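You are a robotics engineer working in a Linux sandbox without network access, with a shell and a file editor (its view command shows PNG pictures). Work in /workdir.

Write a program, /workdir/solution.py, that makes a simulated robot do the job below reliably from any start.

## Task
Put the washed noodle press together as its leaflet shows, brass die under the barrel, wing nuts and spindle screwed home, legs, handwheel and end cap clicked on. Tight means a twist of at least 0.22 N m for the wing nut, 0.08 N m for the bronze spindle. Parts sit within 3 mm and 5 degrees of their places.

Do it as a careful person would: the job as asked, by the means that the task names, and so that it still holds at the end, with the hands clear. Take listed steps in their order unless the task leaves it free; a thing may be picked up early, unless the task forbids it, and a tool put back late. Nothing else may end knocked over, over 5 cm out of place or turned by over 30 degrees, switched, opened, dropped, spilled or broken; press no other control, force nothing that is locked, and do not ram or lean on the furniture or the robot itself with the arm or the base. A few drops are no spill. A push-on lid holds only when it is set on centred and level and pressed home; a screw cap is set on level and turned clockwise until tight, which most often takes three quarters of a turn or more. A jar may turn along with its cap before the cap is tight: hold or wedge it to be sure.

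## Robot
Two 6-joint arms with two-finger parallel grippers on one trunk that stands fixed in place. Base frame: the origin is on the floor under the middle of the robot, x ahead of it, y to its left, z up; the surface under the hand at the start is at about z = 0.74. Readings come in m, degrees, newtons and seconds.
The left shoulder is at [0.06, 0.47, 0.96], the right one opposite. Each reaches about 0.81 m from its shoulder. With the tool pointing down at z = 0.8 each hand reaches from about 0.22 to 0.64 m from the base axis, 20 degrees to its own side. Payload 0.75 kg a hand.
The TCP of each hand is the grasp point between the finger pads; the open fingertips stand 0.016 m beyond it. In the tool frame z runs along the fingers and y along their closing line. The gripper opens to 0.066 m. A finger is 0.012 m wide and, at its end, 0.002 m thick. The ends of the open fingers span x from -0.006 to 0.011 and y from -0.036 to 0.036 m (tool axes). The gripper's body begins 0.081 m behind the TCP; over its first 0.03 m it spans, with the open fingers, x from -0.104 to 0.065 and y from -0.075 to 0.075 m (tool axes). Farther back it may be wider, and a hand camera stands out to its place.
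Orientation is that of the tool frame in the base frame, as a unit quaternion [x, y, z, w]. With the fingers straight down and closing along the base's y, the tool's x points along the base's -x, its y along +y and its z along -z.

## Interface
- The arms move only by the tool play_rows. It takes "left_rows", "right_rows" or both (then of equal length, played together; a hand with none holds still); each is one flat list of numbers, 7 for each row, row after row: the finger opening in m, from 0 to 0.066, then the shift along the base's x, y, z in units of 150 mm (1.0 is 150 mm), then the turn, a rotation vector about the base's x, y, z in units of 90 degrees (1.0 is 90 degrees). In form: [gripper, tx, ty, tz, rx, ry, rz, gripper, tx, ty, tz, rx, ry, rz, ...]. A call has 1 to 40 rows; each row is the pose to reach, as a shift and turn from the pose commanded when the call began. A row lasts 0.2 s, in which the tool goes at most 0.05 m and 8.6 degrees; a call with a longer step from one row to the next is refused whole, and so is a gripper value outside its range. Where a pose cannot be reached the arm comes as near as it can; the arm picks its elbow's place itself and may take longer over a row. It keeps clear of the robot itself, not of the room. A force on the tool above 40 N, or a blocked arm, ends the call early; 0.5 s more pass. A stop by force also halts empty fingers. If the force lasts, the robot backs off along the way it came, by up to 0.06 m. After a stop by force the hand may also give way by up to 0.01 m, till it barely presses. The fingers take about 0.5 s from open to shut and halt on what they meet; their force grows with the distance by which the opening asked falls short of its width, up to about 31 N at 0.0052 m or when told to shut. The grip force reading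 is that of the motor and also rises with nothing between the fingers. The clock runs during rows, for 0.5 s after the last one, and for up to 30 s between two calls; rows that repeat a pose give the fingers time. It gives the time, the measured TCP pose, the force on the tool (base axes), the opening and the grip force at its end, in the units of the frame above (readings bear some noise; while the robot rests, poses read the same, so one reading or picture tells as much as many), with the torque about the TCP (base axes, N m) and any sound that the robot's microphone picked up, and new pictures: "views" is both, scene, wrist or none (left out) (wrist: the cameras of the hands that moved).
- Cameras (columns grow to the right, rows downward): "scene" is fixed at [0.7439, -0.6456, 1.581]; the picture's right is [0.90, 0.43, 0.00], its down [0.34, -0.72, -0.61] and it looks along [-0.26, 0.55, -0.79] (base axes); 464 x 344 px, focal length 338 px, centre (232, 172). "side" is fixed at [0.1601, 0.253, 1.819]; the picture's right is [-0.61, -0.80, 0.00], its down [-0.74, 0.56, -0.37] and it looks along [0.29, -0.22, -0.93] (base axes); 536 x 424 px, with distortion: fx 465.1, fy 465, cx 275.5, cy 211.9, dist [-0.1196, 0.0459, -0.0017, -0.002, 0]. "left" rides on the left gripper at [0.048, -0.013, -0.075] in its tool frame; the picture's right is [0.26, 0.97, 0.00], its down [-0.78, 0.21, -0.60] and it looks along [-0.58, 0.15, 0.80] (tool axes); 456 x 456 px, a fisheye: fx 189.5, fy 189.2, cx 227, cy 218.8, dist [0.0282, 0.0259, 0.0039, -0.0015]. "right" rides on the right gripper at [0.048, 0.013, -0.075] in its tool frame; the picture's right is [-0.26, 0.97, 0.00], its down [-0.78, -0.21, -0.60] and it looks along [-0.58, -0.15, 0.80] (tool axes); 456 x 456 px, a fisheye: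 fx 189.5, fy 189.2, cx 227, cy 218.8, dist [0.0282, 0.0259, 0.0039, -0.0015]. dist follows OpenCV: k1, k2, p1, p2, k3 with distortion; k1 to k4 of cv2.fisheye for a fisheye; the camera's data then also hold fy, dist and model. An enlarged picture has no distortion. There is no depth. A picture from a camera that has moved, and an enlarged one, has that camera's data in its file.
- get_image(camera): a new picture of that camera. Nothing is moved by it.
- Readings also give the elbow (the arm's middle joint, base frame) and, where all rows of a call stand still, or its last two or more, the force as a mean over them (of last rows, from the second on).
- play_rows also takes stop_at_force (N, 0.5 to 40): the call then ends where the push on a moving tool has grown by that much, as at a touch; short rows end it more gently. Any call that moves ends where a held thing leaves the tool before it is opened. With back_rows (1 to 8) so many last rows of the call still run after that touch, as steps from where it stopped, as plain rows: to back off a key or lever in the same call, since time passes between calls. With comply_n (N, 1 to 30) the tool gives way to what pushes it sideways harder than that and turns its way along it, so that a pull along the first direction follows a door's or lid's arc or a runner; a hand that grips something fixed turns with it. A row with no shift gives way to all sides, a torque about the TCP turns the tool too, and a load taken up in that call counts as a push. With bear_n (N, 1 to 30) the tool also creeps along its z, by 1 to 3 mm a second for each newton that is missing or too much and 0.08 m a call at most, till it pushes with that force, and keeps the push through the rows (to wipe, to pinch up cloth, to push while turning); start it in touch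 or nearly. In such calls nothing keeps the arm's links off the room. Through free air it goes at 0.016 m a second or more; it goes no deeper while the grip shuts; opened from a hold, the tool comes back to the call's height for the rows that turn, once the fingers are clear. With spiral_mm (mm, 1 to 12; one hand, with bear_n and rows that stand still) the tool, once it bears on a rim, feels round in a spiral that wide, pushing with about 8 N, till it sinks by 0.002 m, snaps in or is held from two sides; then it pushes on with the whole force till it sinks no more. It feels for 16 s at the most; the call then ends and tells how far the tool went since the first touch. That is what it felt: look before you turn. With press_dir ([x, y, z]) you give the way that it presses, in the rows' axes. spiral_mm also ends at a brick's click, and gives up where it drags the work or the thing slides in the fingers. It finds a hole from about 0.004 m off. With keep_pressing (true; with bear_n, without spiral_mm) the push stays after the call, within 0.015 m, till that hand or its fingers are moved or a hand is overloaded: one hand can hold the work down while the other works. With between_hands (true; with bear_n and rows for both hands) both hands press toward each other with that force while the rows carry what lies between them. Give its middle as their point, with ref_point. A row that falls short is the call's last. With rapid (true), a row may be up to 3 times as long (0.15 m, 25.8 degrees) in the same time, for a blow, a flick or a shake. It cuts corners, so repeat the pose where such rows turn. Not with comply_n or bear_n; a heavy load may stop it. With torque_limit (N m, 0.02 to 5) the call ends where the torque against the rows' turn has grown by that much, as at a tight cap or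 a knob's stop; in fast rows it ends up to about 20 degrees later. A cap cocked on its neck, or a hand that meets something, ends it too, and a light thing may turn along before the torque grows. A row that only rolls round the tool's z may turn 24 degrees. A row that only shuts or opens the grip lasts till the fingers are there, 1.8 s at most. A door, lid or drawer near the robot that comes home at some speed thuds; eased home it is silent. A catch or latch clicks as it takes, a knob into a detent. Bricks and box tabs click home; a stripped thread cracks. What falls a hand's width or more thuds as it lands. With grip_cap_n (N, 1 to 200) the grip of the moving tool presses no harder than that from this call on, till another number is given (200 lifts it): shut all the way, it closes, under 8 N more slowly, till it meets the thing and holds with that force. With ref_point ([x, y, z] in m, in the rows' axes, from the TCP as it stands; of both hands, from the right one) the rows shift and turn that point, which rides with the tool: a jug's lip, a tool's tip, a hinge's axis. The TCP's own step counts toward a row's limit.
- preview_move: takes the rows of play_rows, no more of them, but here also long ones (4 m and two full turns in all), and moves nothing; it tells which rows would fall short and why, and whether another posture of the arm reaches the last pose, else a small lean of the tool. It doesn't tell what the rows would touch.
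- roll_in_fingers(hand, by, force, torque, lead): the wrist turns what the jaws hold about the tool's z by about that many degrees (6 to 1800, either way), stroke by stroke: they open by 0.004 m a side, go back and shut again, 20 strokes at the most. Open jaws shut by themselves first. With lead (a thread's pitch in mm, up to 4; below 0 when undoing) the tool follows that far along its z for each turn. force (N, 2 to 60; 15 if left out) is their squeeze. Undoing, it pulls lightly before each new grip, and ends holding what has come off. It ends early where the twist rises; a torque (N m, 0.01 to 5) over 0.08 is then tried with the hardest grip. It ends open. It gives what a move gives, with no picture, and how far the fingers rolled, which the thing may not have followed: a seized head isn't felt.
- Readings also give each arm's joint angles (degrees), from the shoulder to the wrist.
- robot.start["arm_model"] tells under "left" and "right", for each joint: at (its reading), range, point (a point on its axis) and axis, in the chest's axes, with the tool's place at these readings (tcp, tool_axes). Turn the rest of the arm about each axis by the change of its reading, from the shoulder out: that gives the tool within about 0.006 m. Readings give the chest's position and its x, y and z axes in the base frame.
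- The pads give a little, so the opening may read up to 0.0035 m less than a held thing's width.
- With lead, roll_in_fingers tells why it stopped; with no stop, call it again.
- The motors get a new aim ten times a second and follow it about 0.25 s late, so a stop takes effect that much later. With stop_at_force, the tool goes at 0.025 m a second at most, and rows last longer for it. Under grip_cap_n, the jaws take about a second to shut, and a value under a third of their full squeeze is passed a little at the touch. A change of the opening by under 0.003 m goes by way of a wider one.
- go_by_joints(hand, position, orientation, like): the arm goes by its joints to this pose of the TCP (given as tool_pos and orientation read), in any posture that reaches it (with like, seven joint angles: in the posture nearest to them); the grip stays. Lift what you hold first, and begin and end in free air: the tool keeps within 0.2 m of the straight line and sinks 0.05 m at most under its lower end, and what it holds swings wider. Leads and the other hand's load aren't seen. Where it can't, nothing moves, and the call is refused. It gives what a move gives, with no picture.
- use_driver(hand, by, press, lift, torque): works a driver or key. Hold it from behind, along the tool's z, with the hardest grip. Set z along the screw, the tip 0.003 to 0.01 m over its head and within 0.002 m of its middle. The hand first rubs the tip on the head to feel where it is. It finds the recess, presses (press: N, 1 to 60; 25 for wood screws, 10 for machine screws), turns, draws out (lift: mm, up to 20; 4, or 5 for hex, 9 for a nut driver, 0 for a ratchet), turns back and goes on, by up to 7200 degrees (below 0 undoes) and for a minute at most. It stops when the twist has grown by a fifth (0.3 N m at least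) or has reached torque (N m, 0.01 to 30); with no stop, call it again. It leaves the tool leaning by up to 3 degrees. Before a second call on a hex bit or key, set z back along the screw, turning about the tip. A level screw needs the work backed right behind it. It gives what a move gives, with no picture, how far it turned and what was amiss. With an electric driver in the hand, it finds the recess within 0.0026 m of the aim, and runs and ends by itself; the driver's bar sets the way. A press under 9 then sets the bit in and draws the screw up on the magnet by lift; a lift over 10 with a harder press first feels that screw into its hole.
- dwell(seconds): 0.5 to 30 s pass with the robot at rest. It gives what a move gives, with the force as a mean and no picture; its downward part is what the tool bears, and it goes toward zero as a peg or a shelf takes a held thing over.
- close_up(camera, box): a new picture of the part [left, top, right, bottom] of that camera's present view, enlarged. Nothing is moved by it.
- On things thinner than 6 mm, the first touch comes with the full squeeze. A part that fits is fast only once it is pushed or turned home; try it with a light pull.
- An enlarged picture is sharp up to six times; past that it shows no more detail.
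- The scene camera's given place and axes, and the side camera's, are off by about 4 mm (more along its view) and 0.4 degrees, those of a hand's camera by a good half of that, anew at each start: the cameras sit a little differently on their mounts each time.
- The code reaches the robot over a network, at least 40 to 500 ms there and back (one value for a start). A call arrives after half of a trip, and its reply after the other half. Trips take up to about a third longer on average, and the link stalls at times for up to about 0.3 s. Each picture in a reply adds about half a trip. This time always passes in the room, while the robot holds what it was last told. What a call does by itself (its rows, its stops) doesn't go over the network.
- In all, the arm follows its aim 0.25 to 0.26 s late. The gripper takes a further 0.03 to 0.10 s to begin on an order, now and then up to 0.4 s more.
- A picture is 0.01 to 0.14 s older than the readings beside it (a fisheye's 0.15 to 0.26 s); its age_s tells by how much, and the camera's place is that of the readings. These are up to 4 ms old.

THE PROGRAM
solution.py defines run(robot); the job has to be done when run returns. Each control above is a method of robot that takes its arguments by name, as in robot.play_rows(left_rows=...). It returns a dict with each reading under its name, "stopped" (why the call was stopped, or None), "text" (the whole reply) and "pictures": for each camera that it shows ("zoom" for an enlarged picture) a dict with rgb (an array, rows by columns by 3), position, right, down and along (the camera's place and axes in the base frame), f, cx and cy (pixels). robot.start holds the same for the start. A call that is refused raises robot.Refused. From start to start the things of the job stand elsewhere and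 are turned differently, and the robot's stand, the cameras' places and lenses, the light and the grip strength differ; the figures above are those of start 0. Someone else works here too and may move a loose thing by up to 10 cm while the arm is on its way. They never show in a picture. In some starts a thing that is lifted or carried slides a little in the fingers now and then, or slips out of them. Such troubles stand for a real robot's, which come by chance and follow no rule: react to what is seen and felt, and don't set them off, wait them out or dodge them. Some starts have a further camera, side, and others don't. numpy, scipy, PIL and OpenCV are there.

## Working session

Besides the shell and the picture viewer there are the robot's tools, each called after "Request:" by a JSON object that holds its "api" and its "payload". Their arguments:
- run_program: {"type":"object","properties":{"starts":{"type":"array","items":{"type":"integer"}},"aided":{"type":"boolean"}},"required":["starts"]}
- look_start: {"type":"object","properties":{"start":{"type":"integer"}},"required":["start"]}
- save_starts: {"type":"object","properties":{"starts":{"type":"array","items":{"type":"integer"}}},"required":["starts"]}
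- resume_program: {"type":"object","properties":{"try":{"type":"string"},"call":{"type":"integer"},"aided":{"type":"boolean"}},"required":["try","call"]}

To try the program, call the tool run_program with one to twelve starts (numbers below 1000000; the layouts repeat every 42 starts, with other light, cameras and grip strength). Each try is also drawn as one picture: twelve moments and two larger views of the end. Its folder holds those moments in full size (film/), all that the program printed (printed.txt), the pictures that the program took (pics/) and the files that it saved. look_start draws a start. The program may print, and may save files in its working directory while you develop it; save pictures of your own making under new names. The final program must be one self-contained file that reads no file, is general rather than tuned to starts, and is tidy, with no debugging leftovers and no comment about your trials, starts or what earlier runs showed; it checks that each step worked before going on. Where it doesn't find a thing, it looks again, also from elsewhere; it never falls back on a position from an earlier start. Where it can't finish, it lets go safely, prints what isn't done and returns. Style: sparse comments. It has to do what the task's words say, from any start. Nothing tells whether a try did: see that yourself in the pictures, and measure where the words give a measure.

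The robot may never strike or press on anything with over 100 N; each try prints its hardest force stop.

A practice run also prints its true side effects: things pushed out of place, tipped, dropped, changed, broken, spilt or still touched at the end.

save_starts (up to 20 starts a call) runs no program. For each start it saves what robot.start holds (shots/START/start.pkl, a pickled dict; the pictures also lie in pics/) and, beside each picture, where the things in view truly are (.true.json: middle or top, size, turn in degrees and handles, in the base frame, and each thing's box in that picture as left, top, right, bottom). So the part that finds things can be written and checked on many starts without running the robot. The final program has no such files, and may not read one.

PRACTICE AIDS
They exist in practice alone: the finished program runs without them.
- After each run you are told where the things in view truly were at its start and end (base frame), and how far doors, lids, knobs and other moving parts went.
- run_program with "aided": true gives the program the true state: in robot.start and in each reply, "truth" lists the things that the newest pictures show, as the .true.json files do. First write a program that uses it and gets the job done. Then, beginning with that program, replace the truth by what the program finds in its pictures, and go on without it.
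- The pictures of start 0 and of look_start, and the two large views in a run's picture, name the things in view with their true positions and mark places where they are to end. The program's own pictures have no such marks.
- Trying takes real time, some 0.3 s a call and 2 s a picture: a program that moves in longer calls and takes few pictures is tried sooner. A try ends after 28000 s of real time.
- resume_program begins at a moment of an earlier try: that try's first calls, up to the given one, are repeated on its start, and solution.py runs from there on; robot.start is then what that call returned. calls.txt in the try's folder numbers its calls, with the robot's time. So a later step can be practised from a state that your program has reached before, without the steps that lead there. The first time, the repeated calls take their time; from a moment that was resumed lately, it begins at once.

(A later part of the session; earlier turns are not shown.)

```bash
cd /workdir && sed -n 1,340p src/g_work.py
```

```text
# ---------------------------------------------------------------- looking

SURE, PASSABLE = 0.7, 0.6
# Spots to look down on, with y counted from the base.
TOURS = (((0.4, 0.32), (0.62, 0.27), (0.42, 0.1), (0.42, -0.1), (0.63, -0.29), (0.4, -0.34)), ((0.5, -0.38), (0.5, -0.15), (0.5, 0.15), (0.5, 0.38)))


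def root(cov):
    return np.linalg.cholesky(cov + np.diag([0.1 * MM] * 3 + [0.02 * DEG] * 3) ** 2)


def moved_pivot(spread, old, new):
    """Errors given as shift and turn about one point, as they look about another."""
    return np.vstack([spread[:3] - skews(new - old) @ spread[3:], spread[3:]])


def aligned(T, like, period):
    """T turned about its own axis, by what leaves it looking the same, to be nearest to like."""
    turn = yaw_of(inv(T) @ like)
    return spin(T, turn - wrap(turn, period) if period else turn)


class Workplace:
    """The two arms, the cameras and what is known of the bench."""

    def __init__(self, robot):
        self.link, self.scene = Link(robot), Scene()
        self.arms = [Arm(self.link, hand) for hand in HANDS]
        self.fixed = {name: View(picture) for name, picture in robot.start["pictures"].items() if name not in HANDS}
        self.parks = {arm.hand: self.best_park(arm) for arm in self.arms}
        self.active, self.base, self.carry, self.lost = list(self.arms), None, None, None

    # ---- moving

    def best_park(self, arm):
        side = 1 if arm.hand == "left" else -1
        P = grid(np.arange(0.28, 0.72, 0.02), np.arange(-0.44, 0.5, 0.02), BENCH + 0.02).reshape(-1, 3)

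        def hides(T):
            bodies = arm_bodies(arm.shoulder, arm.joints(T))
            return sum((2 if name == "scene" else 1) * (view.hidden(P, bodies) & view.inside(view.project(P))).sum() for name, view in self.fixed.items())

        parks = [frame(arm.shoulder + [0.24 * np.cos(a), 0.24 * np.sin(a), 0.1], tool_turn(a, 0)) for a in side * DEG * np.array([-20, 10, 55, -50, -80])]
        return min(parks, key=hides)

    def travel(self, arm, goal):
        for other in self.active:
            if other is not arm:
                self.park(other)
        self.active = [arm]
        arm.follow(route(self.scene, arm, goal), learn=False)

    def park(self, arm):
        if arm in self.active:
            arm.follow(route(self.scene, arm, arm.true_of(self.parks[arm.hand])), learn=False)
            self.active = [a for a in self.active if a is not arm]

    # ---- finding

    def tiles(self, name):
        """Enlarged pictures of the whole bench from a fixed camera."""
        lens = self.fixed[name]
        P = np.concatenate([grid(np.linspace(*WORK_AREA[:, 0], 20), np.linspace(*WORK_AREA[:, 1], 40), z) for z in (BENCH, BENCH + 0.06)])
        uv = lens.project(P.reshape(-1, 3))
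        uv = uv[lens.inside(uv, 0)]
        size, views = lens.size / 2.6, []
        if len(uv) < 50:
            return views
        low, high = uv.min(0), np.maximum(uv.max(0), uv.min(0) + size)
        counts = np.ceil((high - low) / (size - 6)).astype(int)
        for corner in itertools.product(*(np.linspace(low[k], high[k] - size[k], counts[k]) for k in (0, 1))):
            box = np.r_[corner, corner + size]
            if np.all((uv > box[:2]) & (uv < box[2:]), 1).sum() > 12:
                box = np.clip(box, 0, np.tile(lens.size, 2)).astype(int).tolist()
                views.append(View(self.link.call("close_up", camera=name, box=box)["pictures"]["zoom"]))
        for view in views:
            view.pose = lens.pose @ inv(lens.given) @ view.given
            view.blockers = [b for arm in self.arms for b in arm_bodies(arm.shoulder, arm.angles)]
        return views

    def fixed_views(self):
        for arm in self.arms:
            self.park(arm)
        return {name: views for name in self.fixed for views in [self.tiles(name)] if views}

    def find_base(self, groups):
        fits = []
        for views in groups.values():
            for score, T in search([Sheet(views)], KINDS["base"])[:1]:
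                fit = fit_body(views, SHAPES["base"], T, spread_of([4, 4, 0], [0, 0, 2]))
                DEV.note("base", score, fit.quality, fit.count)  # dev
                if score > PASSABLE and fit.quality > 0.45:
                    fits.append(fit)
        if not fits:
            return False
        best = max(fits, key=lambda f: f.quality * f.count).pose
        agreeing = [gap(best, f.pose) for f in fits if abs(gap(best, f.pose)[5]) < 3 * DEG]
        self.base = Thing(KINDS["base"], nudged(best, np.mean(agreeing, 0)))
        self.base.fitted = True
        for name in groups.keys() & self.fixed.keys():
            views = groups[name]
            before = views[0].pose.copy()
            fit = fit_camera(views, [self.base.body], before, spread_of(6, 0.45))
            self.fixed[name].pose = fit.pose @ inv(before) @ self.fixed[name].pose
        return True

    def claim(self, sheets, thing):
        self.scene.things.append(thing)
        for sheet in sheets:
            sheet.cover(*thing.body)

    @property
    def area(self):
        """The stretch of bench round the base where its parts are looked for."""
        return np.c_[WORK_AREA[:, 0], np.clip(self.base.pose[1, 3] + np.array([-0.46, 0.46]), *WORK_AREA[:, 1])]

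    def find_all(self, groups, bars):
        """Searches the pictures for every part, with one bar for the score after the other; tells whether all were found."""
        def wanted(kind):
            return len(self.scene.named(kind.name)) < kind.count

        sheets, kinds = [Sheet(views) for views in groups], list(KINDS.values())
        self.scene.things = []
        self.claim(sheets, self.base)
        for least, kind in itertools.product(bars, kinds + [kind.fallen for kind in kinds if kind.slender]):
            for score, T in search(sheets, kind, self.area) if wanted(kind) and (kind.name != "holder" or least == SURE) else ():
                if score > least and wanted(kind) and self.vacant(kind, T):
                    DEV.note("found", kind.name, score, T[:2, 3], yaw_of(T) / DEG, "lying" * lying(T), quiet=True)  # dev
                    self.claim(sheets, Thing(KINDS[kind.name], T))
                    if kind.name == "seal":
                        self.claim(sheets, Thing(None, flat(*T[:2, 3], BENCH), SHAPES["stand"]))
        self.scene.map_clutter(sheets)
        DEV.note("missing", [kind.name for kind in kinds if wanted(kind)])  # dev
        return not any(wanted(kind) for kind in kinds if kind.name != "holder")

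    def vacant(self, kind, T):
        P = apply(T, kind.inner)
        return all(t.shape.distance(apply(inv(t.pose), P)).min() > -1 * MM for t in self.scene.things)

    def locate(self, arm, views, tool, things):
        """The true pose of the hand, from known things in its pictures."""
        q = arm.angles
        spread = 1.3 * root(arm.misreading.predict(q)[1] + np.diag([0.6 * MM] * 3 + [0.2 * DEG] * 3) ** 2)
        rest = [(t.shape, t.pose, 2 * MM) for t in self.scene.things if t not in things]
        fit = fit_camera(views, [t.body for t in things], tool, spread, rest)
        DEV.note("locate", fit.quality, fit.count, gap(tool, fit.pose) / UNITS)  # dev
        if fit.quality < 0.4 or fit.count < 50:
            carry_views(views, fit.pose, tool)
            return None
        loose = 0.0 if all(t.fitted for t in things) else 1.5 * MM
        arm.misreading.add(q, gap(arm.read, fit.pose), fit.cov + np.diag([loose, loose, loose, 0, 0, 0]) ** 2)
        return fit.pose

    def overlook(self, arm, centre, height, tilt, swing=0.0, sharp=False):
        """Looks down on a part of the bench; gives the pictures once the hand's pose in them is known."""
        out = unit((centre - arm.shoulder) * [1, 1, 0])
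        T = frame(centre * [1, 1, 0] + UP * (BENCH + height), tool_turn(np.arctan2(out[1], out[0]) + swing, tilt))
        while arm.margin(T) < 0.02 and norm(T[:3, 3] - arm.shoulder) > 0.3:
            T = shifted(T, -0.01 * out)
        while self.scene.room(arm, T, OPEN, close=False)[0] < 0.025 and T[2, 3] < BENCH + 0.36:
            T = shifted(T, 0.015 * UP - 0.008 * out)
        arm.opening = OPEN
        self.travel(arm, T)
        spots = [centre + rot(UP * a) @ out * 0.07 for a in (-2.2, 2.2)] if sharp else []
        views, tool = arm.views(*[(spot, 0.13) for spot in spots], whole=True)
        found = self.locate(arm, views, tool, self.scene.things) if self.base else tool
        DEV.show("overlook", views[-1:], [t.body for t in self.scene.things])  # dev
        return views if found is not None else None

    def tour(self, spots):
        looks, beside = [], self.base.pose[1, 3] if self.base else 0.0
        for x, y in spots:
            with contextlib.suppress(Stuck):
                looks.append(self.overlook(self.arms[int(y + beside < 0)], np.array([x, y + beside, BENCH]), 0.22, 0.0, sharp=True))
        return [views for views in looks if views]

    def survey(self):
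        """Finds the base and the parts, and learns how the arms misread their poses."""
        for arm in self.arms:
            arm.resync()
        groups = self.fixed_views()
        spots = [(0.44, 0.08), (0.44, -0.08), (0.4, 0.2)]
        while not self.find_base(groups):
            if not spots:
                raise Setback("the press base is not to be seen")
            groups.update({"hand": views for views in self.tour([spots.pop(0)])})
        groups = list(groups.values())
        complete = self.find_all(groups, [SURE])
        axis = self.base.pose[:3, 3]
        for arm in self.arms:
            side = 1 if arm.hand == "left" else -1
            for centre, height, tilt, swing in ((axis + [-0.08, side * 0.08, 0], 0.22, 12, 0), (axis + [-0.07, side * 0.07, 0], 0.18, 32, 25 * side),
                                                (np.array([0.42, side * 0.24, BENCH]), 0.2, 12, -25 * side)):
                with contextlib.suppress(Stuck):
                    self.overlook(arm, centre, height, tilt * DEG, swing * DEG)
        if not complete:
            self.find_all(groups + self.tour(TOURS[0]), [SURE, PASSABLE])

    def nearest_arm(self, point):
        return min(self.arms, key=lambda arm: norm(arm.shoulder - point) - 0.1 * (arm in self.active))

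    def inspect(self, arm, thing, pose):
        """Fits a thing's edges near a pose, in a fresh picture."""
        views, tool = arm.views((apply(pose, thing.shape.middle), thing.shape.radius + 0.03), whole=True)
        self.locate(arm, views, tool, [t for t in self.scene.things if t.fitted and t is not thing])
        fit = fit_body(views[:1], thing.shape, pose, spread_of([1.5, 1.5, 3], [4, 4, 4 * bool(thing.kind.period)]), self.scene.covers(thing))
        DEV.note("inspect", thing.name, fit.quality, fit.count, gap(pose, fit.pose) / UNITS)  # dev
        DEV.show("inspect", views[:1], [(thing.shape, fit.pose)])  # dev
        return fit

    def search_in(self, groups, thing, area, least):
        """Searches pictures for a thing that is not in the scene; tells whether it was found and put there."""
        sheets, kind = [Sheet(views) for views in groups if views], copy.copy(thing.kind)
        if thing.pose is not None:
            kind.rests = BENCH
        for sheet, other in itertools.product(sheets, self.scene.things):
            sheet.cover(*other.body)
        found = [place for stance in [kind, kind.fallen][:1 + kind.slender] if sheets for place in search(sheets, stance, area)]
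        for score, T in sorted(found, key=lambda place: -place[0]):
            DEV.note("searched", kind.name, score, T[:2, 3], yaw_of(T) / DEG, "lying" * lying(T))  # dev
            refuted = sum(norm(T[:3, 3] - place) < 8 * MM for place in thing.refuted)
            clutter = thing.pose is not None and self.scene.lookup(self.scene.apart, T[:3, 3]) == 0
            if score > (SURE if clutter else least) and refuted < 2 + (score > SURE) and self.vacant(kind, T):
                thing.faintest = kind.faintest - 0.06 * (refuted > 0)
                thing.pose, thing.fitted = T, False
                self.scene.add_found(thing)
                return True
        return False

    def search_near(self, thing):
        centre = thing.pose[:3, 3]
        views = self.overlook(self.nearest_arm(centre), centre, 0.2, 0.0, sharp=True)
        area = np.clip(centre[:2] + [[-0.15], [0.15]], *(self.area + [[-0.04], [0.06]]))
        return self.search_in([views], thing, area, SURE)

    def search_widely(self, thing):
        if self.search_in(self.fixed_views().values(), thing, self.area, SURE):
            return True
        return any(self.search_in(self.tour(spots), thing, self.area, PASSABLE) for spots in TOURS)

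    def lose(self, thing):
        """Notes that a thing has to be looked for, beginning where it was last."""
        if self.carry and self.carry.thing is thing:
            arm = self.carry.arm
            thing.pose = arm.true_of(arm.read) @ thing.pose
            self.carry, arm.held, arm.load = None, None, 0.0
        else:
            self.scene.things.remove(thing)
        self.lost = thing


# ---------------------------------------------------------------- handling

class Handling(Workplace):
    """Takes things, and sets them down or into their seats."""

    def sight(self, arm, thing, doubt):
        """Measures where a thing stands from the hand; gives the hand's true pose."""
        centre = apply(thing.pose, thing.shape.middle)
        views, tool = arm.views((centre, thing.shape.radius + 0.022))
        own = spread_of([doubt, doubt, 0.3], [0, 0, doubt * 0.03 / thing.kind.size * bool(thing.kind.period or lying(thing.pose))])
        hand = moved_pivot(1.2 * root(arm.misreading.predict(arm.angles)[1]), tool[:3, 3], centre)
        fit = fit_body(views, thing.shape, thing.pose, root(own @ own.T + hand @ hand.T), self.scene.covers(thing), most=70)
        DEV.note("sight", thing.name, fit.quality, fit.count, gap(thing.pose, fit.pose) / UNITS)  # dev
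        DEV.show("sight", views, [(thing.shape, fit.pose)])  # dev
        if fit.quality < thing.faintest:
            thing.refuted.append(thing.pose[:3, 3])
            self.lose(thing)
            raise Setback("it is not where it was")
        pose = level(fit.pose, thing.pose[2, 3])
        true = pose @ inv(fit.pose) @ tool
        cov = moved_pivot(root(fit.cov + own @ own.T + np.diag([2 * MM, 2 * MM, 0.3 * MM, 0, 0, 3 * DEG]) ** 2), centre, tool[:3, 3])
        arm.misreading.add(arm.angles, gap(arm.read, true), cov @ cov.T)
        thing.pose = pose
        return true

    def steer(self, arm, tool, aim):
        """The read pose that brings the hand from its true pose now, tool, to aim."""
        return arm.read_of(nudged(aim, gap(tool, arm.true_of(arm.read))))

    def reach_for(self, plan):
        """Sets the open fingers at the grasp and closes them; gives the read pose that they were aimed at."""
        arm, grasp, thing = plan.arm, plan.grasp, plan.thing
        turn = yaw_of(inv(thing.pose) @ plan.source)
        away = standoff(self.scene, arm, plan.source @ grasp.pose, grasp.opening, thing)[0]
        arm.opening = grasp.opening
        self.travel(arm, shifted(plan.source @ grasp.pose, away))
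        tool = self.sight(arm, thing, 4)
        aim = spin(thing.pose, turn) @ grasp.pose
        arm.line(self.steer(arm, tool, shifted(aim, 0.85 * away)), self.steer(arm, tool, shifted(aim, 3 * MM * UP)))
        tool = self.sight(arm, thing, 1)
        aim = self.steer(arm, tool, spin(thing.pose, turn) @ grasp.pose)
        for _ in range(3):
            arm.line(aim)
            DEV.note("at grasp", gap(aim, arm.read) / UNITS)  # dev
            if norm(gap(aim, arm.read)[:3]) < 2 * MM:
                break
        if grasp.force:
            arm.grip(min(grasp.opening, grasp.width + 5 * MM), 0.0, force=grasp.force)
            plan.gripped = arm.width
            DEV.note("width", arm.width / MM, arm.reading("gripper_force"))  # dev
            if not max(grasp.width - 4.5 * MM, 1 * MM) < arm.width < grasp.width + 3 * MM:
                arm.release(grasp.opening)
                self.withdraw(arm, thing)
                self.lose(thing)
                raise Setback("the fingers missed it")
        return aim

    def drag(self, plan):
        arm, thing, tool = plan.arm, plan.thing, plan.source @ plan.grasp.pose
        self.reach_for(plan)
        pull = gap(tool, plan.goal @ plan.grasp.pose)
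        try:
            bearing = -UP * 7 * (not plan.grasp.force)
            arm.push(arm.angles, [bearing * k / 4 for k in range(1, 5)])
            arm.line(nudged(arm.read, pull), pace=4 * MM, learn=False, force=bearing)
            DEV.note("pulled", arm.reading("ft_force"))  # dev
            thing.pose = nudged(thing.pose, pull, tool[:3, 3])
            arm.release(plan.grasp.opening)
            self.withdraw(arm, thing)
        finally:
            self.lose(thing)

    def take(self, plan):
        arm, grasp, thing = plan.arm, plan.grasp, plan.thing
        aim = self.reach_for(plan)
        miss, closing, stood = plan.source[:3, :3].T @ gap(aim, arm.read)[:3], grasp.pose[:3, 1], thing.pose
        plan.taken = inv(shifted(grasp.pose, miss - closing * (miss @ closing)))
        thing.pose, thing.quality, thing.refuted = plan.taken, 0.0, []
        self.scene.things.remove(thing)
        arm.held, self.carry = thing, plan
        with contextlib.suppress(Stopped):
            arm.lift(free_height(self.scene, arm, np.arange(0.03, 0.081, 0.005)))
        DEV.note("load", arm.load, arm.overload(arm.angles, thing), (arm.read - aim)[2, 3] / MM)  # dev
        self.check_hold()
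        if arm.read[2, 3] < aim[2, 3] + 0.012 and arm.overload(arm.angles, thing) > -1:
            arm.strength -= 0.5
            arm.line(aim, learn=False)
            plan.goal = stood
            self.let_go(plan)
```

```bash
cd /workdir && sed -n 340,660p src/g_work.py
```

```text
            self.let_go(plan)
            raise Setback("it is too heavy to be lifted so far out")
        views, tool = arm.views((apply(arm.true_of(arm.read) @ thing.pose, thing.shape.middle), thing.shape.radius + 0.02))
        self.feel(arm, views, tool, 2.0, True)

    def check_hold(self):
        if self.carry and self.carry.arm.width < 0.5 * self.carry.gripped:
            self.lose(self.carry.thing)
            raise Setback("it has slipped out of the fingers")

    def feel(self, arm, views, tool, doubt, free):
        """Measures how the held thing lies in the hand; tells whether it was seen. Hanging free, it may have slid down."""
        self.check_hold()
        held, covers = arm.held, self.scene.covers()
        turn = np.kron(np.eye(2), tool[:3, :3])

        def fit_from(T, doubt):
            spread = turn @ spread_of([doubt, 0.4 * doubt, doubt], [0.5 * doubt, 1.5 * doubt, 0.5 * doubt])
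            spread = moved_pivot(spread, tool[:3, 3], apply(T, held.shape.middle))
            if held.kind.period:
                spread = np.c_[spread, np.r_[0, 0, 0, T[:3, 2]] * doubt * (0.7 if held.kind.large else 3) * DEG]
            return fit_body(views, held.shape, T, spread, covers, most=50)

        def pinched(T):
            pads = (apply(inv(T) @ tool, PAD + [0, side * arm.width / 2, 0]) for side in (-1, 1))
            return all(held.shape.distance(P).min() < 3 * MM for P in pads)

        T = tool @ held.pose
        fit = fit_from(T, doubt)
        blurred = fit.quality < max(0.52, held.quality - 0.12)
        if blurred and free:
            first = tool @ self.carry.taken
            starts = [nudged(first, np.r_[-slide * first[:3, 2], pitch * DEG * tool[:3, 1]], tool[:3, 3])
                      for slide in np.arange(0, 0.036, 7 * MM) for pitch in (0, -9, 9)]
            others = [fit_from(start, 2.5) for start in starts if pinched(start)]
            others = [f for f in others if pinched(f.pose) and f.count > 0.6 * fit.count and f.quality > fit.quality + 0.07]
            DEV.note("sought", fit.quality, len(others))  # dev
            fit = max(others, key=lambda f: f.quality * np.sqrt(f.count), default=fit)
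        pose = inv(tool) @ (fit.pose if held.kind.period else aligned(fit.pose, T, 0))
        DEV.note("feel", fit.quality, fit.count, gap(held.pose, pose) / UNITS)  # dev
        DEV.show("feel", views, [(held.shape, fit.pose)])  # dev
        if fit.quality < held.faintest - 0.04 or not free and (blurred or fit.count < 25):
            return False
        held.pose, held.quality = pose, fit.quality
        return True

    def measure(self, arm, seat, doubt, free):
        """The hand's true pose by the seat, with the held thing and the seat measured in the same pictures."""
        held = arm.held
        centre = (apply(arm.true_of(arm.read) @ held.pose, held.shape.middle) + seat.pose[:3, 3] + UP * seat.clear) / 2
        views, tool = arm.views((centre, held.shape.radius + 0.03), whole=True)
        if not self.feel(arm, views[:1], tool, doubt, free) and free and seat.host:
            raise Setback("it is not to be made out in the fingers")
        for view in views:
            view.blockers.append((held.shape, tool @ held.pose, 1 * MM))
        located = self.locate(arm, views, tool, [t for t in self.scene.things if t.fitted or not seat.host])
        if located is None and seat.host:
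            located = self.locate(arm, views, tool, self.scene.things)
        true = tool if located is None else located
        if seat.host:
            host, loose = self.scene.named(seat.host)[0], 4 if located is None else 1
            fit = fit_body(views[:1], host.shape, host.pose, spread_of([0.6, 0.6, 0.3], 0) * loose, self.scene.covers(host))
            DEV.note("host", fit.quality, fit.count, gap(host.pose, fit.pose)[:3] / MM)  # dev
            if fit.quality > 0.4:
                true = shifted(true, host.pose[:3, 3] - fit.pose[:3, 3])
            elif located is None and self.carry.tries < 3:
                raise Setback("the press is not to be made out from here")
        DEV.show("measure", views, [t.body for t in self.scene.things] + [(held.shape, true @ held.pose)])  # dev
        return true

    def seek(self, arm, over, widest):
        """Bears lightly on a rim and feels round the read pose over in a spiral; gives the shift to where the held thing sank."""
        level = arm.read[2, 3]
        over = shifted(over, (level - over[2, 3] - 0.5 * MM) * UP)
        radii = np.sqrt(np.arange(0.6 ** 2, widest ** 2, 0.27))
        spiral = np.c_[np.cos(6 * radii), np.sin(6 * radii), 0 * radii] * radii[:, None] * MM
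        for stretch in np.array_split(spiral, len(spiral) // 5 + 1):
            arm.follow([arm.joints(shifted(over, d)) for d in stretch], learn=False, force=-4 * UP)
            DEV.note("seek", norm(stretch[-1]) / MM, gap(over, arm.read) / UNITS, arm.reading("ft_force"))  # dev
            if arm.read[2, 3] < level - 1.3 * MM:
                shift = (arm.read - over)[:3, 3] * [1, 1, 0]
                return unit(shift) * min(norm(shift), norm(stretch[-1]) + 0.3 * MM)
        return None

    def stir(self, arm, angle, radius, rise=0.0):
        """Turns the held thing to and fro and moves it round in small circles, bearing lightly unless it is to rise."""
        here, centre = arm.read, (arm.true_of(arm.read) @ arm.held.pose)[:3, 3]
        path = []
        for part in np.arange(1, 17) / 16:
            sway = about(2, 4 * np.pi * part)[:, 0] * radius * np.sin(np.pi * part)
            move = np.r_[sway + UP * (rise * part - 0.5 * MM), UP * angle * np.sin(2 * np.pi * part)]
            path.append(arm.joints(nudged(here, move, centre)))
        arm.follow(path, learn=False, force=-4 * UP * (rise == 0))

    def lower(self, arm, seated, entries):
        """Lowers the hand to a read pose through openings at these heights; tells how far it stays above."""
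        def sink(stop):
            arm.line(shifted(seated, stop * UP), pace=3 * MM, learn=False)
            DEV.note("lowered", stop / MM, gap(seated, arm.read) / UNITS)  # dev
            return arm.read[2, 3] - seated[2, 3]

        for entry in entries:
            stop = max(entry - 6 * MM, -1.5 * MM)
            left = sink(stop)
            if left > entry - min(2.5 * MM, 0.4 * entry):
                shift = self.seek(arm, seated, 4.3 if entry > 6 * MM else 1.6 + 0.6 * min(self.carry.tries, 3))
                if shift is not None:
                    seated = shifted(seated, shift)
                elif entry > 6 * MM:
                    return left
            if arm.held.kind.large and entry > 0.015:
                for angle in (1, 2, 3):
                    left = sink(entry - 11 * MM)
                    if left > entry - 8 * MM:
                        self.stir(arm, angle * DEG, 0.0)
                    else:
                        break
                else:
                    return left
        left = sink(-1.5 * MM)
        for radius in (1.5 * MM, 2.5 * MM):
            if left > 4.5 * MM:
                self.stir(arm, 1 * DEG, radius)
                left = sink(-3 * MM)
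        return left

    def clicked(self, since):
        """Whether the last that was heard of a catch, after so many sounds, is that it took."""
        return [s for s in self.link.sounds[since:] if s in ("snap", "pop")][-1:] == ["snap"]

    def press(self, arm, since, most):
        """Presses down, harder by steps until a catch takes, and eases off slowly."""
        q, force = arm.angles, 0.0
        for level in (6, 11, 17, 24):
            if self.clicked(since) or level > most:
                break
            arm.push(q, [-UP * f for f in np.linspace(force, level, 5)[1:]])
            q, force = arm.angles, level
            DEV.note("pressed", force, arm.reading("ft_force"))  # dev
        if force:
            arm.push(q, [-UP * f for f in np.linspace(force, 1.5, int(force / 2) + 2)[1:]])

    def workable(self, plan, seat):
        """Whether the hand has reach and room at the goal, with the thing as it lies in the fingers."""
        tools = np.array([shifted(plan.goal, h * UP) @ inv(plan.thing.pose) for h in (0, seat.rise)])
        return plan.arm.margin(tools).min() + self.scene.daring > 0 and self.scene.room(plan.arm, tools[0], plan.grasp.release)[0] > -2.5 * MM

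    def hover(self, plan, seat):
        """Lines the held thing up just above a seat; gives the read pose that will seat it."""
        arm, held, goal = plan.arm, plan.thing, plan.goal
        start = shifted(goal, (seat.rise + 5 * MM) * UP) @ inv(held.pose)
        heavy = arm.overload(arm.true_joints(start), held) > 0
        if heavy:
            start = shifted(start, 8 * MM * (UP + unit(arm.shoulder - start[:3, 3])))
        arrived = heavy and norm(gap(arm.true_of(arm.read) @ held.pose, goal)[:2]) < 0.015
        if not arrived:
            self.travel(arm, start)
        for k in range(5):
            tool = self.measure(arm, seat, 0.7 if k else 1.5, not arrived)
            if not self.workable(plan, seat):
                raise Setback("it has slid in the fingers")
            aim, miss = goal @ inv(held.pose), gap(tool @ held.pose, goal)
            DEV.note("hover", miss / UNITS, arm.overload(arm.angles, held))  # dev
            highest = -miss[2] if heavy else np.inf
            if k == 4 or k and norm(miss[:2]) < 2 * MM and norm(miss[3:]) < 2 * DEG:
                break
            arm.line(self.steer(arm, tool, shifted(aim, min(seat.rise, highest) * UP)))
        seated = self.steer(arm, tool, aim)
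        for k in range(3):
            arm.line(shifted(seated, UP * min(seat.clear + (4 - k) * MM, highest)))
            DEV.note("above", gap(seated, arm.read) / UNITS)  # dev
            if norm(gap(seated, arm.read)[:2]) < 0.6 * MM:
                break
        return seated

    def put(self, plan, seat):
        """Brings the held thing into a seat, and makes sure of that while it is still held."""
        arm, since = plan.arm, len(self.link.sounds)
        left = self.lower(arm, self.hover(plan, seat), seat.entries)
        if seat.force and left < 0.012:
            self.press(arm, since, seat.force)
        DEV.note("inside", left / MM, self.clicked(since))  # dev
        if seat.host and not (seat.click and self.clicked(since)):
            tool = self.measure(arm, seat, 1.0, False)
            miss = gap(plan.goal, tool @ arm.held.pose) / seat.slack
            DEV.note("seen at", miss * seat.slack / UNITS)  # dev
            if miss[2] > np.clip(min(seat.entries, default=0) - 2 * MM, 2.8 * MM, 7.5 * MM) or norm(miss[:2]) > 3.5 * MM:
                raise Setback("it did not go in")

    def let_go(self, plan):
        arm, thing = plan.arm, plan.thing
        self.carry, arm.held, arm.load, thing.pose = None, None, 0.0, level(plan.goal, plan.goal[2, 3])
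        self.scene.things.append(thing)
        arm.release(plan.grasp.release)
        self.withdraw(arm, thing)

    def withdraw(self, arm, thing):
        away = standoff(self.scene, arm, arm.true_of(arm.read), arm.opening, thing)[0]
        arm.line(shifted(arm.read, away), learn=False)

    def regain(self):
        """Gets the working hand clear after a setback, and finds out whether it still has its load."""
        self.link.call("dwell", seconds=0.8)
        with contextlib.suppress(Setback):
            self.check_hold()
        for arm in self.active:
            if arm.held:
                if not arm.overtaxed:
                    if self.scene.room(arm, arm.true_of(arm.read), arm.width, arm.held.body, close=False)[0] < 1 * MM:
                        self.stir(arm, 0.0, 1.5 * MM, 0.01)
                    arm.line(shifted(arm.read, free_height(self.scene, arm, np.arange(0, 0.081, 0.005)) * UP), pace=3 * MM, learn=False)
                continue
            if arm.opening < 2 * MM:
                arm.grip(min(arm.width + 0.014, OPEN))
            with self.scene.changed([self.lost] if self.lost and self.lost.pose[2, 3] < BENCH + 0.015 else []):
                if self.scene.room(arm, arm.true_of(arm.read), arm.opening, close=False)[0] < 0.01:
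                    self.withdraw(arm, self.lost)

    def look_at(self, thing, pose):
        """Goes where the hand's camera has a free view of a pose, and fits the thing there."""
        arm = self.nearest_arm(pose[:3, 3])
        out = unit((pose[:3, 3] - arm.shoulder) * [1, 1, 0])
        self.overlook(arm, pose[:3, 3] - 0.05 * out, pose[2, 3] - BENCH + thing.shape.high[2] + 0.06, 25 * DEG)
        return self.inspect(arm, thing, pose)

    def strayed(self, thing):
        """Whether a thing that is not seen in its seat turns up on the bench."""
        self.scene.things.remove(thing)
        try:
            return self.search_near(thing) or self.search_in(self.fixed_views().values(), thing, self.area, SURE)
        finally:
            if thing not in self.scene.things:
                self.scene.things.append(thing)

    def confirm(self, arm, seat, thing):
        """Looks whether a thing that was let go sits in its seat."""
        def astray(fit):
            off = gap(thing.pose, fit.pose)
            return norm(off[:2]) > 3.5 * MM or abs(off[2]) > 3.5 * MM or norm(off[3:5]) > 7 * DEG

        fit = self.inspect(arm, thing, thing.pose)
        if fit.quality < thing.faintest or astray(fit):
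            fit = self.look_at(thing, thing.pose)
        if fit.quality < thing.faintest - 0.05 and self.strayed(thing):
            raise Setback("it has fallen out of its seat")
        if fit.quality > thing.faintest and astray(fit) and not seat.click:
            thing.pose = level(fit.pose, fit.pose[2, 3])
            raise Setback("it sits askew")

    def tamp(self, thing):
        """Clicks a part home that stands in its seat, with the fingertips on top of it."""
        since, plan = len(self.link.sounds), plan_tamp(self.scene, self.arms, thing)
        DEV.note("TAMP", plan.cost, plan.arm and plan.arm.hand, plan.grasp and 180 - lean_of(plan.grasp.pose) / DEG)  # dev
        if np.isfinite(plan.cost):
            self.reach_for(plan)
            self.press(plan.arm, since, 24)
            self.withdraw(plan.arm, thing)
        if not self.clicked(since):
            raise Setback("it does not click")

    def refind(self, seat):
        """Looks for the lost part, also in its seat."""
        thing = self.lost or Thing(KINDS[seat.name], None)
        if thing.pose is None or not self.search_near(thing):
            for pose in () if thing.pose is None else (thing.pose, aligned(seat.pose, thing.pose, seat.period)):
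                if norm(pose[:2, 3] - thing.pose[:2, 3]) < 0.03 and lean_of(pose) < 0.1 * DEG:
                    fit = self.look_at(thing, pose)
                    if fit.quality > thing.faintest + 0.08:
                        thing.pose = level(fit.pose, pose[2, 3])
                        self.scene.things.append(thing)
                        break
            else:
                if not self.search_widely(thing):
                    raise Missing("it is not to be found")
        self.lost = None

    def loose(self, name):
        return [t for t in self.scene.named(name) if not t.fitted]

    def advance(self, seat):
        """Moves a part once: into its seat, or to a better place on the bench."""
        if self.lost or not (self.carry or self.loose(seat.name)):
            self.refind(seat)
        if not self.carry:
            plan = cheapest(plan_move(self.scene, self.arms, thing, seat) for thing in ([seat.meant] if seat.meant else self.loose(seat.name)))
            if not np.isfinite(plan.cost):
                raise Stuck("no hand can take it to its place")
            DEV.note("PLAN", seat.name, plan.arm.hand, plan.cost, "drag" if plan.dragging else "rest" if plan.resting else "seat", "tilt", 180 - lean_of(plan.grasp.pose) / DEG, plan.source[:2, 3], plan.goal[:2, 3])  # dev
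            if plan.dragging:
                return self.drag(plan)
            self.take(plan)
        plan, since = self.carry, len(self.link.sounds)
        self.set_down(seat)
        if plan.resting:
            return None
        if seat.host:
            self.confirm(plan.arm, seat, plan.thing)
        if seat.click and not self.clicked(since):
            self.tamp(plan.thing)
        plan.thing.fitted, seat.part = bool(seat.host), plan.thing
        return None

    def set_down(self, seat):
        plan = self.carry

        def place():
            return Seat(seat.name, plan.goal) if plan.resting else seat

        if plan.tries > 1 and not plan.arm.overtaxed or not self.workable(plan, place()):
            replan(self.scene, plan, seat)
            DEV.note("REPLAN", plan.resting, plan.goal[:2, 3])  # dev
        plan.tries += 1
        self.put(plan, place())
        self.let_go(plan)
```

```bash
cd /workdir && cat src/i_job.py src/h_screw.py
```

```text
# ---------------------------------------------------------------- the job

class Job(Screwing):
    """The leaflet's steps."""

    def __init__(self, robot):
        super().__init__(robot)
        self.todo, self.shut_in = [], []

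    def seats(self):
        def at(x, y, z):
            return self.base.pose @ frame(np.array([x, y + AXIS_Y, z]) * MM)

        def far_first(poses):
            return sorted(poses, key=lambda T: -min(norm(T[:3, 3] - arm.shoulder) for arm in self.arms))

        return [
            *(Seat("leg", T, [16], "base", click=True) for T in far_first(at(x, y, 16) for x, y in PEGS)),
            Seat("dish", at(0, 0, 16), [4], "base"),
            Seat("table", at(0, 0, 76), [11], "base", force=6),
            Seat("seal", at(0, 0, 84), [10], "table"),
            Seat("brass die", at(0, 0, 84), [10], "table"),
            Seat("barrel", at(0, 0, 89), [5], "table", clear=13),
            Seat("piston", at(0, 0, 102), [57], "barrel"),
            Seat("lid", at(0, 0, 152), [26, 7], "piston"),
            Seat("yoke", at(0, 0, 184), [26], "table"),
            *(Seat("wing nut", T, [4.5], "table", any_way_round=True) for T in far_first(at(x, 0, 205.5) for x in (-POST_X, POST_X))),
            Seat("spindle", at(0, 0, 197.3), [4.5], "yoke", force=6, slack=0.52),
            Seat("handwheel", at(0, 0, 230), [29], "spindle", click=True),
            Seat("end cap", at(0, 0, 247), [12], "spindle", click=True),
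            Seat("black die", at(-RING_X, RING_Y - AXIS_Y, 16), [5], "base"),
            Seat("white die", at(RING_X, RING_Y - AXIS_Y, 16), [5], "base"),
        ]

    def look_ahead(self):
        """Notes the parts that the growing press will shut in, and brings forward a die whose ring it will."""
        built, used = [], []
        for seat in list(self.todo):
            placed = Thing(KINDS[seat.name], seat.pose)
            thing = next((t for t in self.loose(seat.name) if t not in used), None)
            if thing and len(built) > 5:
                with self.scene.changed(gone=used):
                    free = ease(self.scene, self.arms, thing)
                with self.scene.changed(built, used):
                    if ease(self.scene, self.arms, thing) > min(free, 100) + 25:
                        self.shut_in.append((thing, list(built)))
                    if seat.host == "base" and not np.isfinite(ease(self.scene, self.arms, placed)):
                        print(f"The press will bar the way to the ring of the {seat.name}, so that die goes in first.")
                        self.todo.remove(seat)
                        self.todo.insert(0, seat)
            built.append(placed)
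            used.append(thing)
        DEV.note("shut in", [t.name for t, _ in self.shut_in], [s.name for s in self.todo[:3]])  # dev

    def move_aside(self, thing, rests):
        """Moves a part to the first of these places on the bench that it gets to in one carry; tells whether it did."""
        for seat in (Seat(thing.name, T) for T in rests):
            plan = plan_move(self.scene, self.arms, thing, seat)
            if plan.cost < (60 if plan.dragging or lying(thing.pose) else 35) and not plan.resting:
                seat.meant = thing
                self.complete(seat)
                return True
        return False

    def make_way(self):
        """Moves parts that would get shut in to where they can be taken later."""
        for thing, built in list(self.shut_in):
            if thing.fitted or not (holds_for(thing.name) or np.isfinite(ease(self.scene, self.arms, thing))):
                continue
            with self.scene.changed(built, [thing]):
                rests = sorted(((ease(self.scene, self.arms, Thing(thing.kind, T)), T) for T in rests_for(self.scene, thing)), key=lambda r: r[0])
            if self.move_aside(thing, [T for cost, T in rests[:6] if np.isfinite(cost)]):
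                self.shut_in.remove((thing, built))

    def unblock(self, seat):
        """Moves aside the loose parts that keep the hands from a seat or from its part; tells whether it did."""
        def works(gone, added=()):
            with self.scene.changed(added, gone):
                return np.isfinite(plan_move(self.scene, self.arms, thing, seat).cost)

        def apart(other):
            return min(norm((other.pose - T)[:2, 3]) for T in (thing.pose, seat.pose))

        moved = False
        for thing in self.loose(seat.name):
            bars = [t for t in self.scene.things if t.name in PINCHES and not t.fitted and t is not thing]
            bars = [t for t in bars if apart(t) < 0.22 + 2 * thing.kind.size]
            if not bars or not works(bars):
                continue
            for other in sorted(bars, key=apart, reverse=True):
                if len(bars) > 1 and works([t for t in bars if t is not other]):
                    bars.remove(other)
            for other in bars:
                with self.scene.changed(gone=[other]):
                    rests = [Thing(other.kind, T) for T in rests_for(self.scene, other)]
                moved |= self.move_aside(other, (t.pose for t in sorted(rests, key=apart, reverse=True) if works(bars, [t])))
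            if moved:
                break
        return moved

    def complete(self, seat):
        """Works at a seat until its part is in place; after a setback it goes on from how things then stand."""
        upset, stuck, patience, self.scene.daring = False, 0, 16, 0.0
        while patience > 0:
            patience -= 1
            try:
                if upset:
                    upset = False
                    self.regain()
                    if stuck == 2 and seat.host and not (self.carry or self.lost or seat.part):
                        stuck = 0 if self.unblock(seat) else 3
                if not seat.part:
                    self.advance(seat)
                if seat.part and seat.host and seat.name in THREADS:
                    self.screw_home(seat)
                if seat.part:
                    return
            except (Setback, np.linalg.LinAlgError) as trouble:
                print(f"{seat.name}: {trouble}")
                DEV.trouble(trouble)  # dev
                upset, patience = True, patience - 4 * isinstance(trouble, Missing)
                if isinstance(trouble, Stuck):
                    stuck += 1
                    self.scene.daring = min(self.scene.daring + 1.5 * MM, 3 * MM)
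        raise Setback(f"the {seat.name} could not be put in place")

    def assemble(self):
        self.survey()
        self.todo = self.seats()
        self.look_ahead()
        self.work()

    def work(self):
        while self.todo:
            DEV.step(self)  # dev
            if self.scene.named("table") == self.loose("table"):
                self.make_way()
            self.complete(self.todo[0])
            self.todo.pop(0)

    def stand_down(self):
        """Sets down what is still held and takes both hands away."""
        for _ in range(3):
            try:
                if self.todo:
                    self.regain()
                if self.carry:
                    self.carry.tries = 2
                    self.set_down(Seat(self.carry.thing.name, self.carry.goal))
                for arm in self.arms:
                    self.park(arm)
                return
            except Setback as trouble:
                print(f"while standing down: {trouble}")
                self.scene.daring = 3 * MM
        if self.carry:
            arm = self.carry.arm
            with contextlib.suppress(Setback):
                arm.line(shifted(arm.read, UP * (BENCH - (arm.read @ arm.held.pose)[2, 3])), learn=False, stop_at_force=15)
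            with contextlib.suppress(Setback):
                self.let_go(self.carry)


def run(robot):
    job = Job(robot)
    try:
        job.assemble()
        print("The press is assembled.")
    except Setback as trouble:
        print(f"Stopped: {trouble}. Not done: {', '.join(seat.name for seat in job.todo) or 'everything'}.")
    job.stand_down()


# ---------------------------------------------------------------- screwing

TURN = 2 * np.pi
# How far a part goes down its thread, the height of the fingertips on it and their opening (mm).
THREADS = {"wing nut": (7.5, 5, 52), "spindle": (15.3, 33, 46)}


class Unseen(Setback):
    """A part is not seen on its thread."""


class Swing:
    """A hand's clockwise stroke about an upright axis: its tilt, and the azimuths from first down to last."""

    def __init__(self, arm, tilt, first, last):
        self.arm, self.tilt, self.first, self.last = arm, tilt, first, last
        self.now = (first + last) / 2

    @property
    def span(self):
        return self.first - self.last


class Screw:
    """A part on its thread."""

    def __init__(self, seat):
        travel, self.tip, opening = THREADS[seat.name]
        self.thing, self.travel, self.opening = seat.part, travel * MM, opening * MM
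        self.home = shifted(seat.pose, -self.travel * UP)

    @property
    def height(self):
        return self.thing.pose[2, 3] - self.home[2, 3]

    def tool(self, tilt, azimuth, height=None):
        """The tool's pose on the part. Wings are tall enough to be taken at one level all the way down."""
        height = 0.0 if self.thing.kind.period else self.height if height is None else height
        return frame(self.home[:3, 3] + UP * height) @ pinch(self.tip, 10, tilt, azimuth)


def best_swing(scene, arms, screw):
    """The longest stroke that is within reach and has room, with no more tilt than is worth it."""
    swings = []
    for arm, tilt in itertools.product(arms, np.arange(0, 71, 2.5) * DEG):
        out = screw.home[:2, 3] - arm.shoulder[:2]
        azimuths = np.arctan2(out[1], out[0]) + np.arange(120, -121, -3) * DEG
        low, high = (np.array([screw.tool(tilt, a, height) for a in azimuths]) for height in (0.0, screw.travel))
        free = np.minimum(arm.margin(low), arm.margin(high)) + scene.daring > 7 * MM
        with scene.changed(gone=[screw.thing]):
            free[free] = scene.room(arm, low[free], screw.opening) > 6 * MM
        for good, run in itertools.groupby(range(len(free)), free.__getitem__):
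            run = list(run)
            if good and len(run) > 10:
                swings.append(Swing(arm, tilt, azimuths[run[0]], azimuths[run[-1]]))
    if not swings:
        raise Stuck("no hand can turn it")
    best = max(swings, key=lambda s: min(s.span, 170 * DEG) - 0.7 * s.tilt)
    spare = max(best.span - 150 * DEG, 0.15 * (best.span - 60 * DEG), 0) / 2
    return Swing(best.arm, best.tilt, best.first - spare, best.last + spare)


def stroke_ends(swing, wings, most):
    """The azimuths of a stroke that takes wings at this yaw by their tips or their hub, and leaves them so for the next."""
    def firm(lead):
        lead = np.abs(wrap(lead, np.pi))
        return (lead < 7 * DEG) | (lead > 58 * DEG)

    lead, steps = swing.first + np.pi / 2 - wings, np.arange(0, swing.span + 1e-6, 2 * DEG)
    skips = steps[firm(lead - steps) & (steps < swing.span - 28 * DEG)]
    skip = skips[0] if len(skips) else 0.0
    turns = steps[(steps <= min(swing.span - skip, most)) & (steps >= 28 * DEG)]
    turn = turns[firm(lead + turns)].max(initial=0) or turns[-1]
    return swing.first - skip, swing.first - skip - turn


class Screwing(Handling):
    """Turns parts with a leaning hand, which swings about the thread's axis."""

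    def watch(self, arm, screw, locate=True):
        """Measures the part's height on its thread and the yaw of its wings."""
        thing, winged = screw.thing, bool(screw.thing.kind.period)
        views, tool = arm.views((apply(thing.pose, thing.shape.middle), thing.shape.radius + 0.014), whole=locate)
        if locate:
            self.locate(arm, views, tool, [t for t in self.scene.things if t.fitted and t is not thing])
        rises = np.array([-1.5, 1.5] if winged else [-6, -3, 0, 3]) * MM
        yaws = np.arange(0, np.pi, 12 * DEG) if winged else [0.0]
        spread, covers = spread_of([0.8, 0.8, 1.5], [0, 0, 6 * winged]), self.scene.covers(thing)
        fits = [fit_body(views[:1], thing.shape, thing.pose @ flat(0, 0, z, yaw), spread, covers) for z in rises for yaw in yaws]
        fit = max(fits, key=lambda f: f.quality)
        DEV.note("watch", fit.quality, fit.count, (fit.pose - screw.home)[:3, 3] / MM, wrap(yaw_of(fit.pose), np.pi) / DEG)  # dev
        DEV.show("watch", views[:1], [(thing.shape, fit.pose)])  # dev
        if fit.quality < 0.28:
            raise Unseen("it is not to be seen on its thread")
        thing.pose = flat(*screw.home[:2, 3], max(fit.pose[2, 3], screw.home[2, 3]), yaw_of(fit.pose))

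    def swing_to(self, swing, screw, azimuth, **options):
        arm, count = swing.arm, int(abs(azimuth - swing.now) / (7.5 * DEG)) + 2
        path = [arm.joints(arm.read_of(screw.tool(swing.tilt, a))) for a in np.linspace(swing.now, azimuth, count)[1:]]
        try:
            arm.follow(path, learn=False, **options)
        finally:
            closing = arm.true_of(arm.read)[:3, 1]
            middle = (swing.now + azimuth) / 2
            swing.now = middle + wrap(np.arctan2(-closing[0], closing[1]) - middle)

    def straddle(self, swing, screw):
        """Sets the open fingers round the part, and learns where the hand truly is along the stroke."""
        arm, swing.now = swing.arm, (swing.first + swing.last) / 2
        aim = screw.tool(swing.tilt, swing.now)
        away = standoff(self.scene, arm, aim, screw.opening, screw.thing)[0]
        arm.opening = screw.opening
        self.travel(arm, shifted(aim, away))
        self.watch(arm, screw)
        aim = screw.tool(swing.tilt, swing.now)
        arm.line(arm.read_of(shifted(aim, 0.8 * away)), arm.read_of(shifted(aim, 3 * MM * UP)))
        self.watch(arm, screw)
        for azimuth in (swing.last, swing.first) if swing.span > 45 * DEG else ():
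            self.swing_to(swing, screw, azimuth)
            self.watch(arm, screw)

    def stroke(self, swing, screw, first, last, squeeze, push):
        """Takes hold, turns, lets go and swings back; tells how far the hand turned."""
        arm = swing.arm
        if abs(first - swing.now) > 1 * DEG:
            self.swing_to(swing, screw, first)
        try:
            arm.grip(0.0, force=squeeze)
            width = arm.width  # dev
            if arm.width > 0.012:
                self.swing_to(swing, screw, last, force=-push * UP)
            DEV.note("stroke", (first - swing.now) / DEG, "w", width / MM, arm.width / MM, gap(arm.read_of(screw.tool(swing.tilt, swing.now)), arm.read)[:3] / MM)  # dev
        except Stopped:
            pass
        turn = first - swing.now
        arm.release(screw.opening)
        self.swing_to(swing, screw, swing.first)
        return turn

    def turn_nut(self, swing, screw):
        """Tight is when the nut stays behind in a stroke with the hardest grip, which carries well over 0.22 N m."""
        nut, turned, idle, near = screw.thing, 0.0, 0, False
        for count in range(120):
            wings, near = yaw_of(nut.pose), near or screw.height < 1.8 * MM
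            ends = stroke_ends(swing, wings, 64 * DEG if near else np.pi)
            turn = self.stroke(swing, screw, *ends, 200 if near else 20, 3.0 * (turned < TURN))
            self.watch(swing.arm, screw, count % 6 == 5)
            gain = wrap(wings - yaw_of(nut.pose) - turn / 2, np.pi) + turn / 2
            turned += gain
            DEV.note("gain", gain / DEG, turned / TURN, near)  # dev
            idle = idle + 1 if abs(gain) < 12 * DEG and turn > 27 * DEG else 0
            if idle > 1 and not near:
                idle, near = 0, True
            if idle > 1 and screw.height < 2.8 * MM:
                return True
            if idle > 5 or turned > 4 * TURN and screw.height > screw.travel - 0.5 * MM:
                break
        return False

    def turn_spindle(self, swing, screw):
        """Tight is when it sinks no more and the fingers slide on its knob, which takes well over 0.08 N m."""
        turned, idle = 0.0, 0
        while turned < 12 * TURN and idle < 5:
            height = screw.height
            for _ in range(int(TURN / swing.span / 2) + 1):
                turned += self.stroke(swing, screw, swing.first, swing.last, 15 + 4 * idle, 3.0 * (height > screw.travel - 2 * MM))
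            self.watch(swing.arm, screw)
            DEV.note("turned", turned / TURN, idle)  # dev
            idle = idle + 1 if screw.height > height - 0.7 * MM else 0
            if idle and height < 2 * MM:
                return True
        return False

    def screw_home(self, seat):
        screw = Screw(seat)
        swing = best_swing(self.scene, self.arms, screw)
        DEV.note("SWING", swing.arm.hand, swing.tilt / DEG, swing.span / DEG)  # dev
        try:
            self.straddle(swing, screw)
        except Unseen:
            self.regain()
            if self.strayed(screw.thing):
                seat.part = None
            raise
        tight = (self.turn_nut if screw.thing.kind.period else self.turn_spindle)(swing, screw)
        self.withdraw(swing.arm, screw.thing)
        if not tight:
            if screw.height > screw.travel - 1.5 * MM:
                screw.thing.fitted, seat.part = False, None
            raise Setback("it does not get tight")
```

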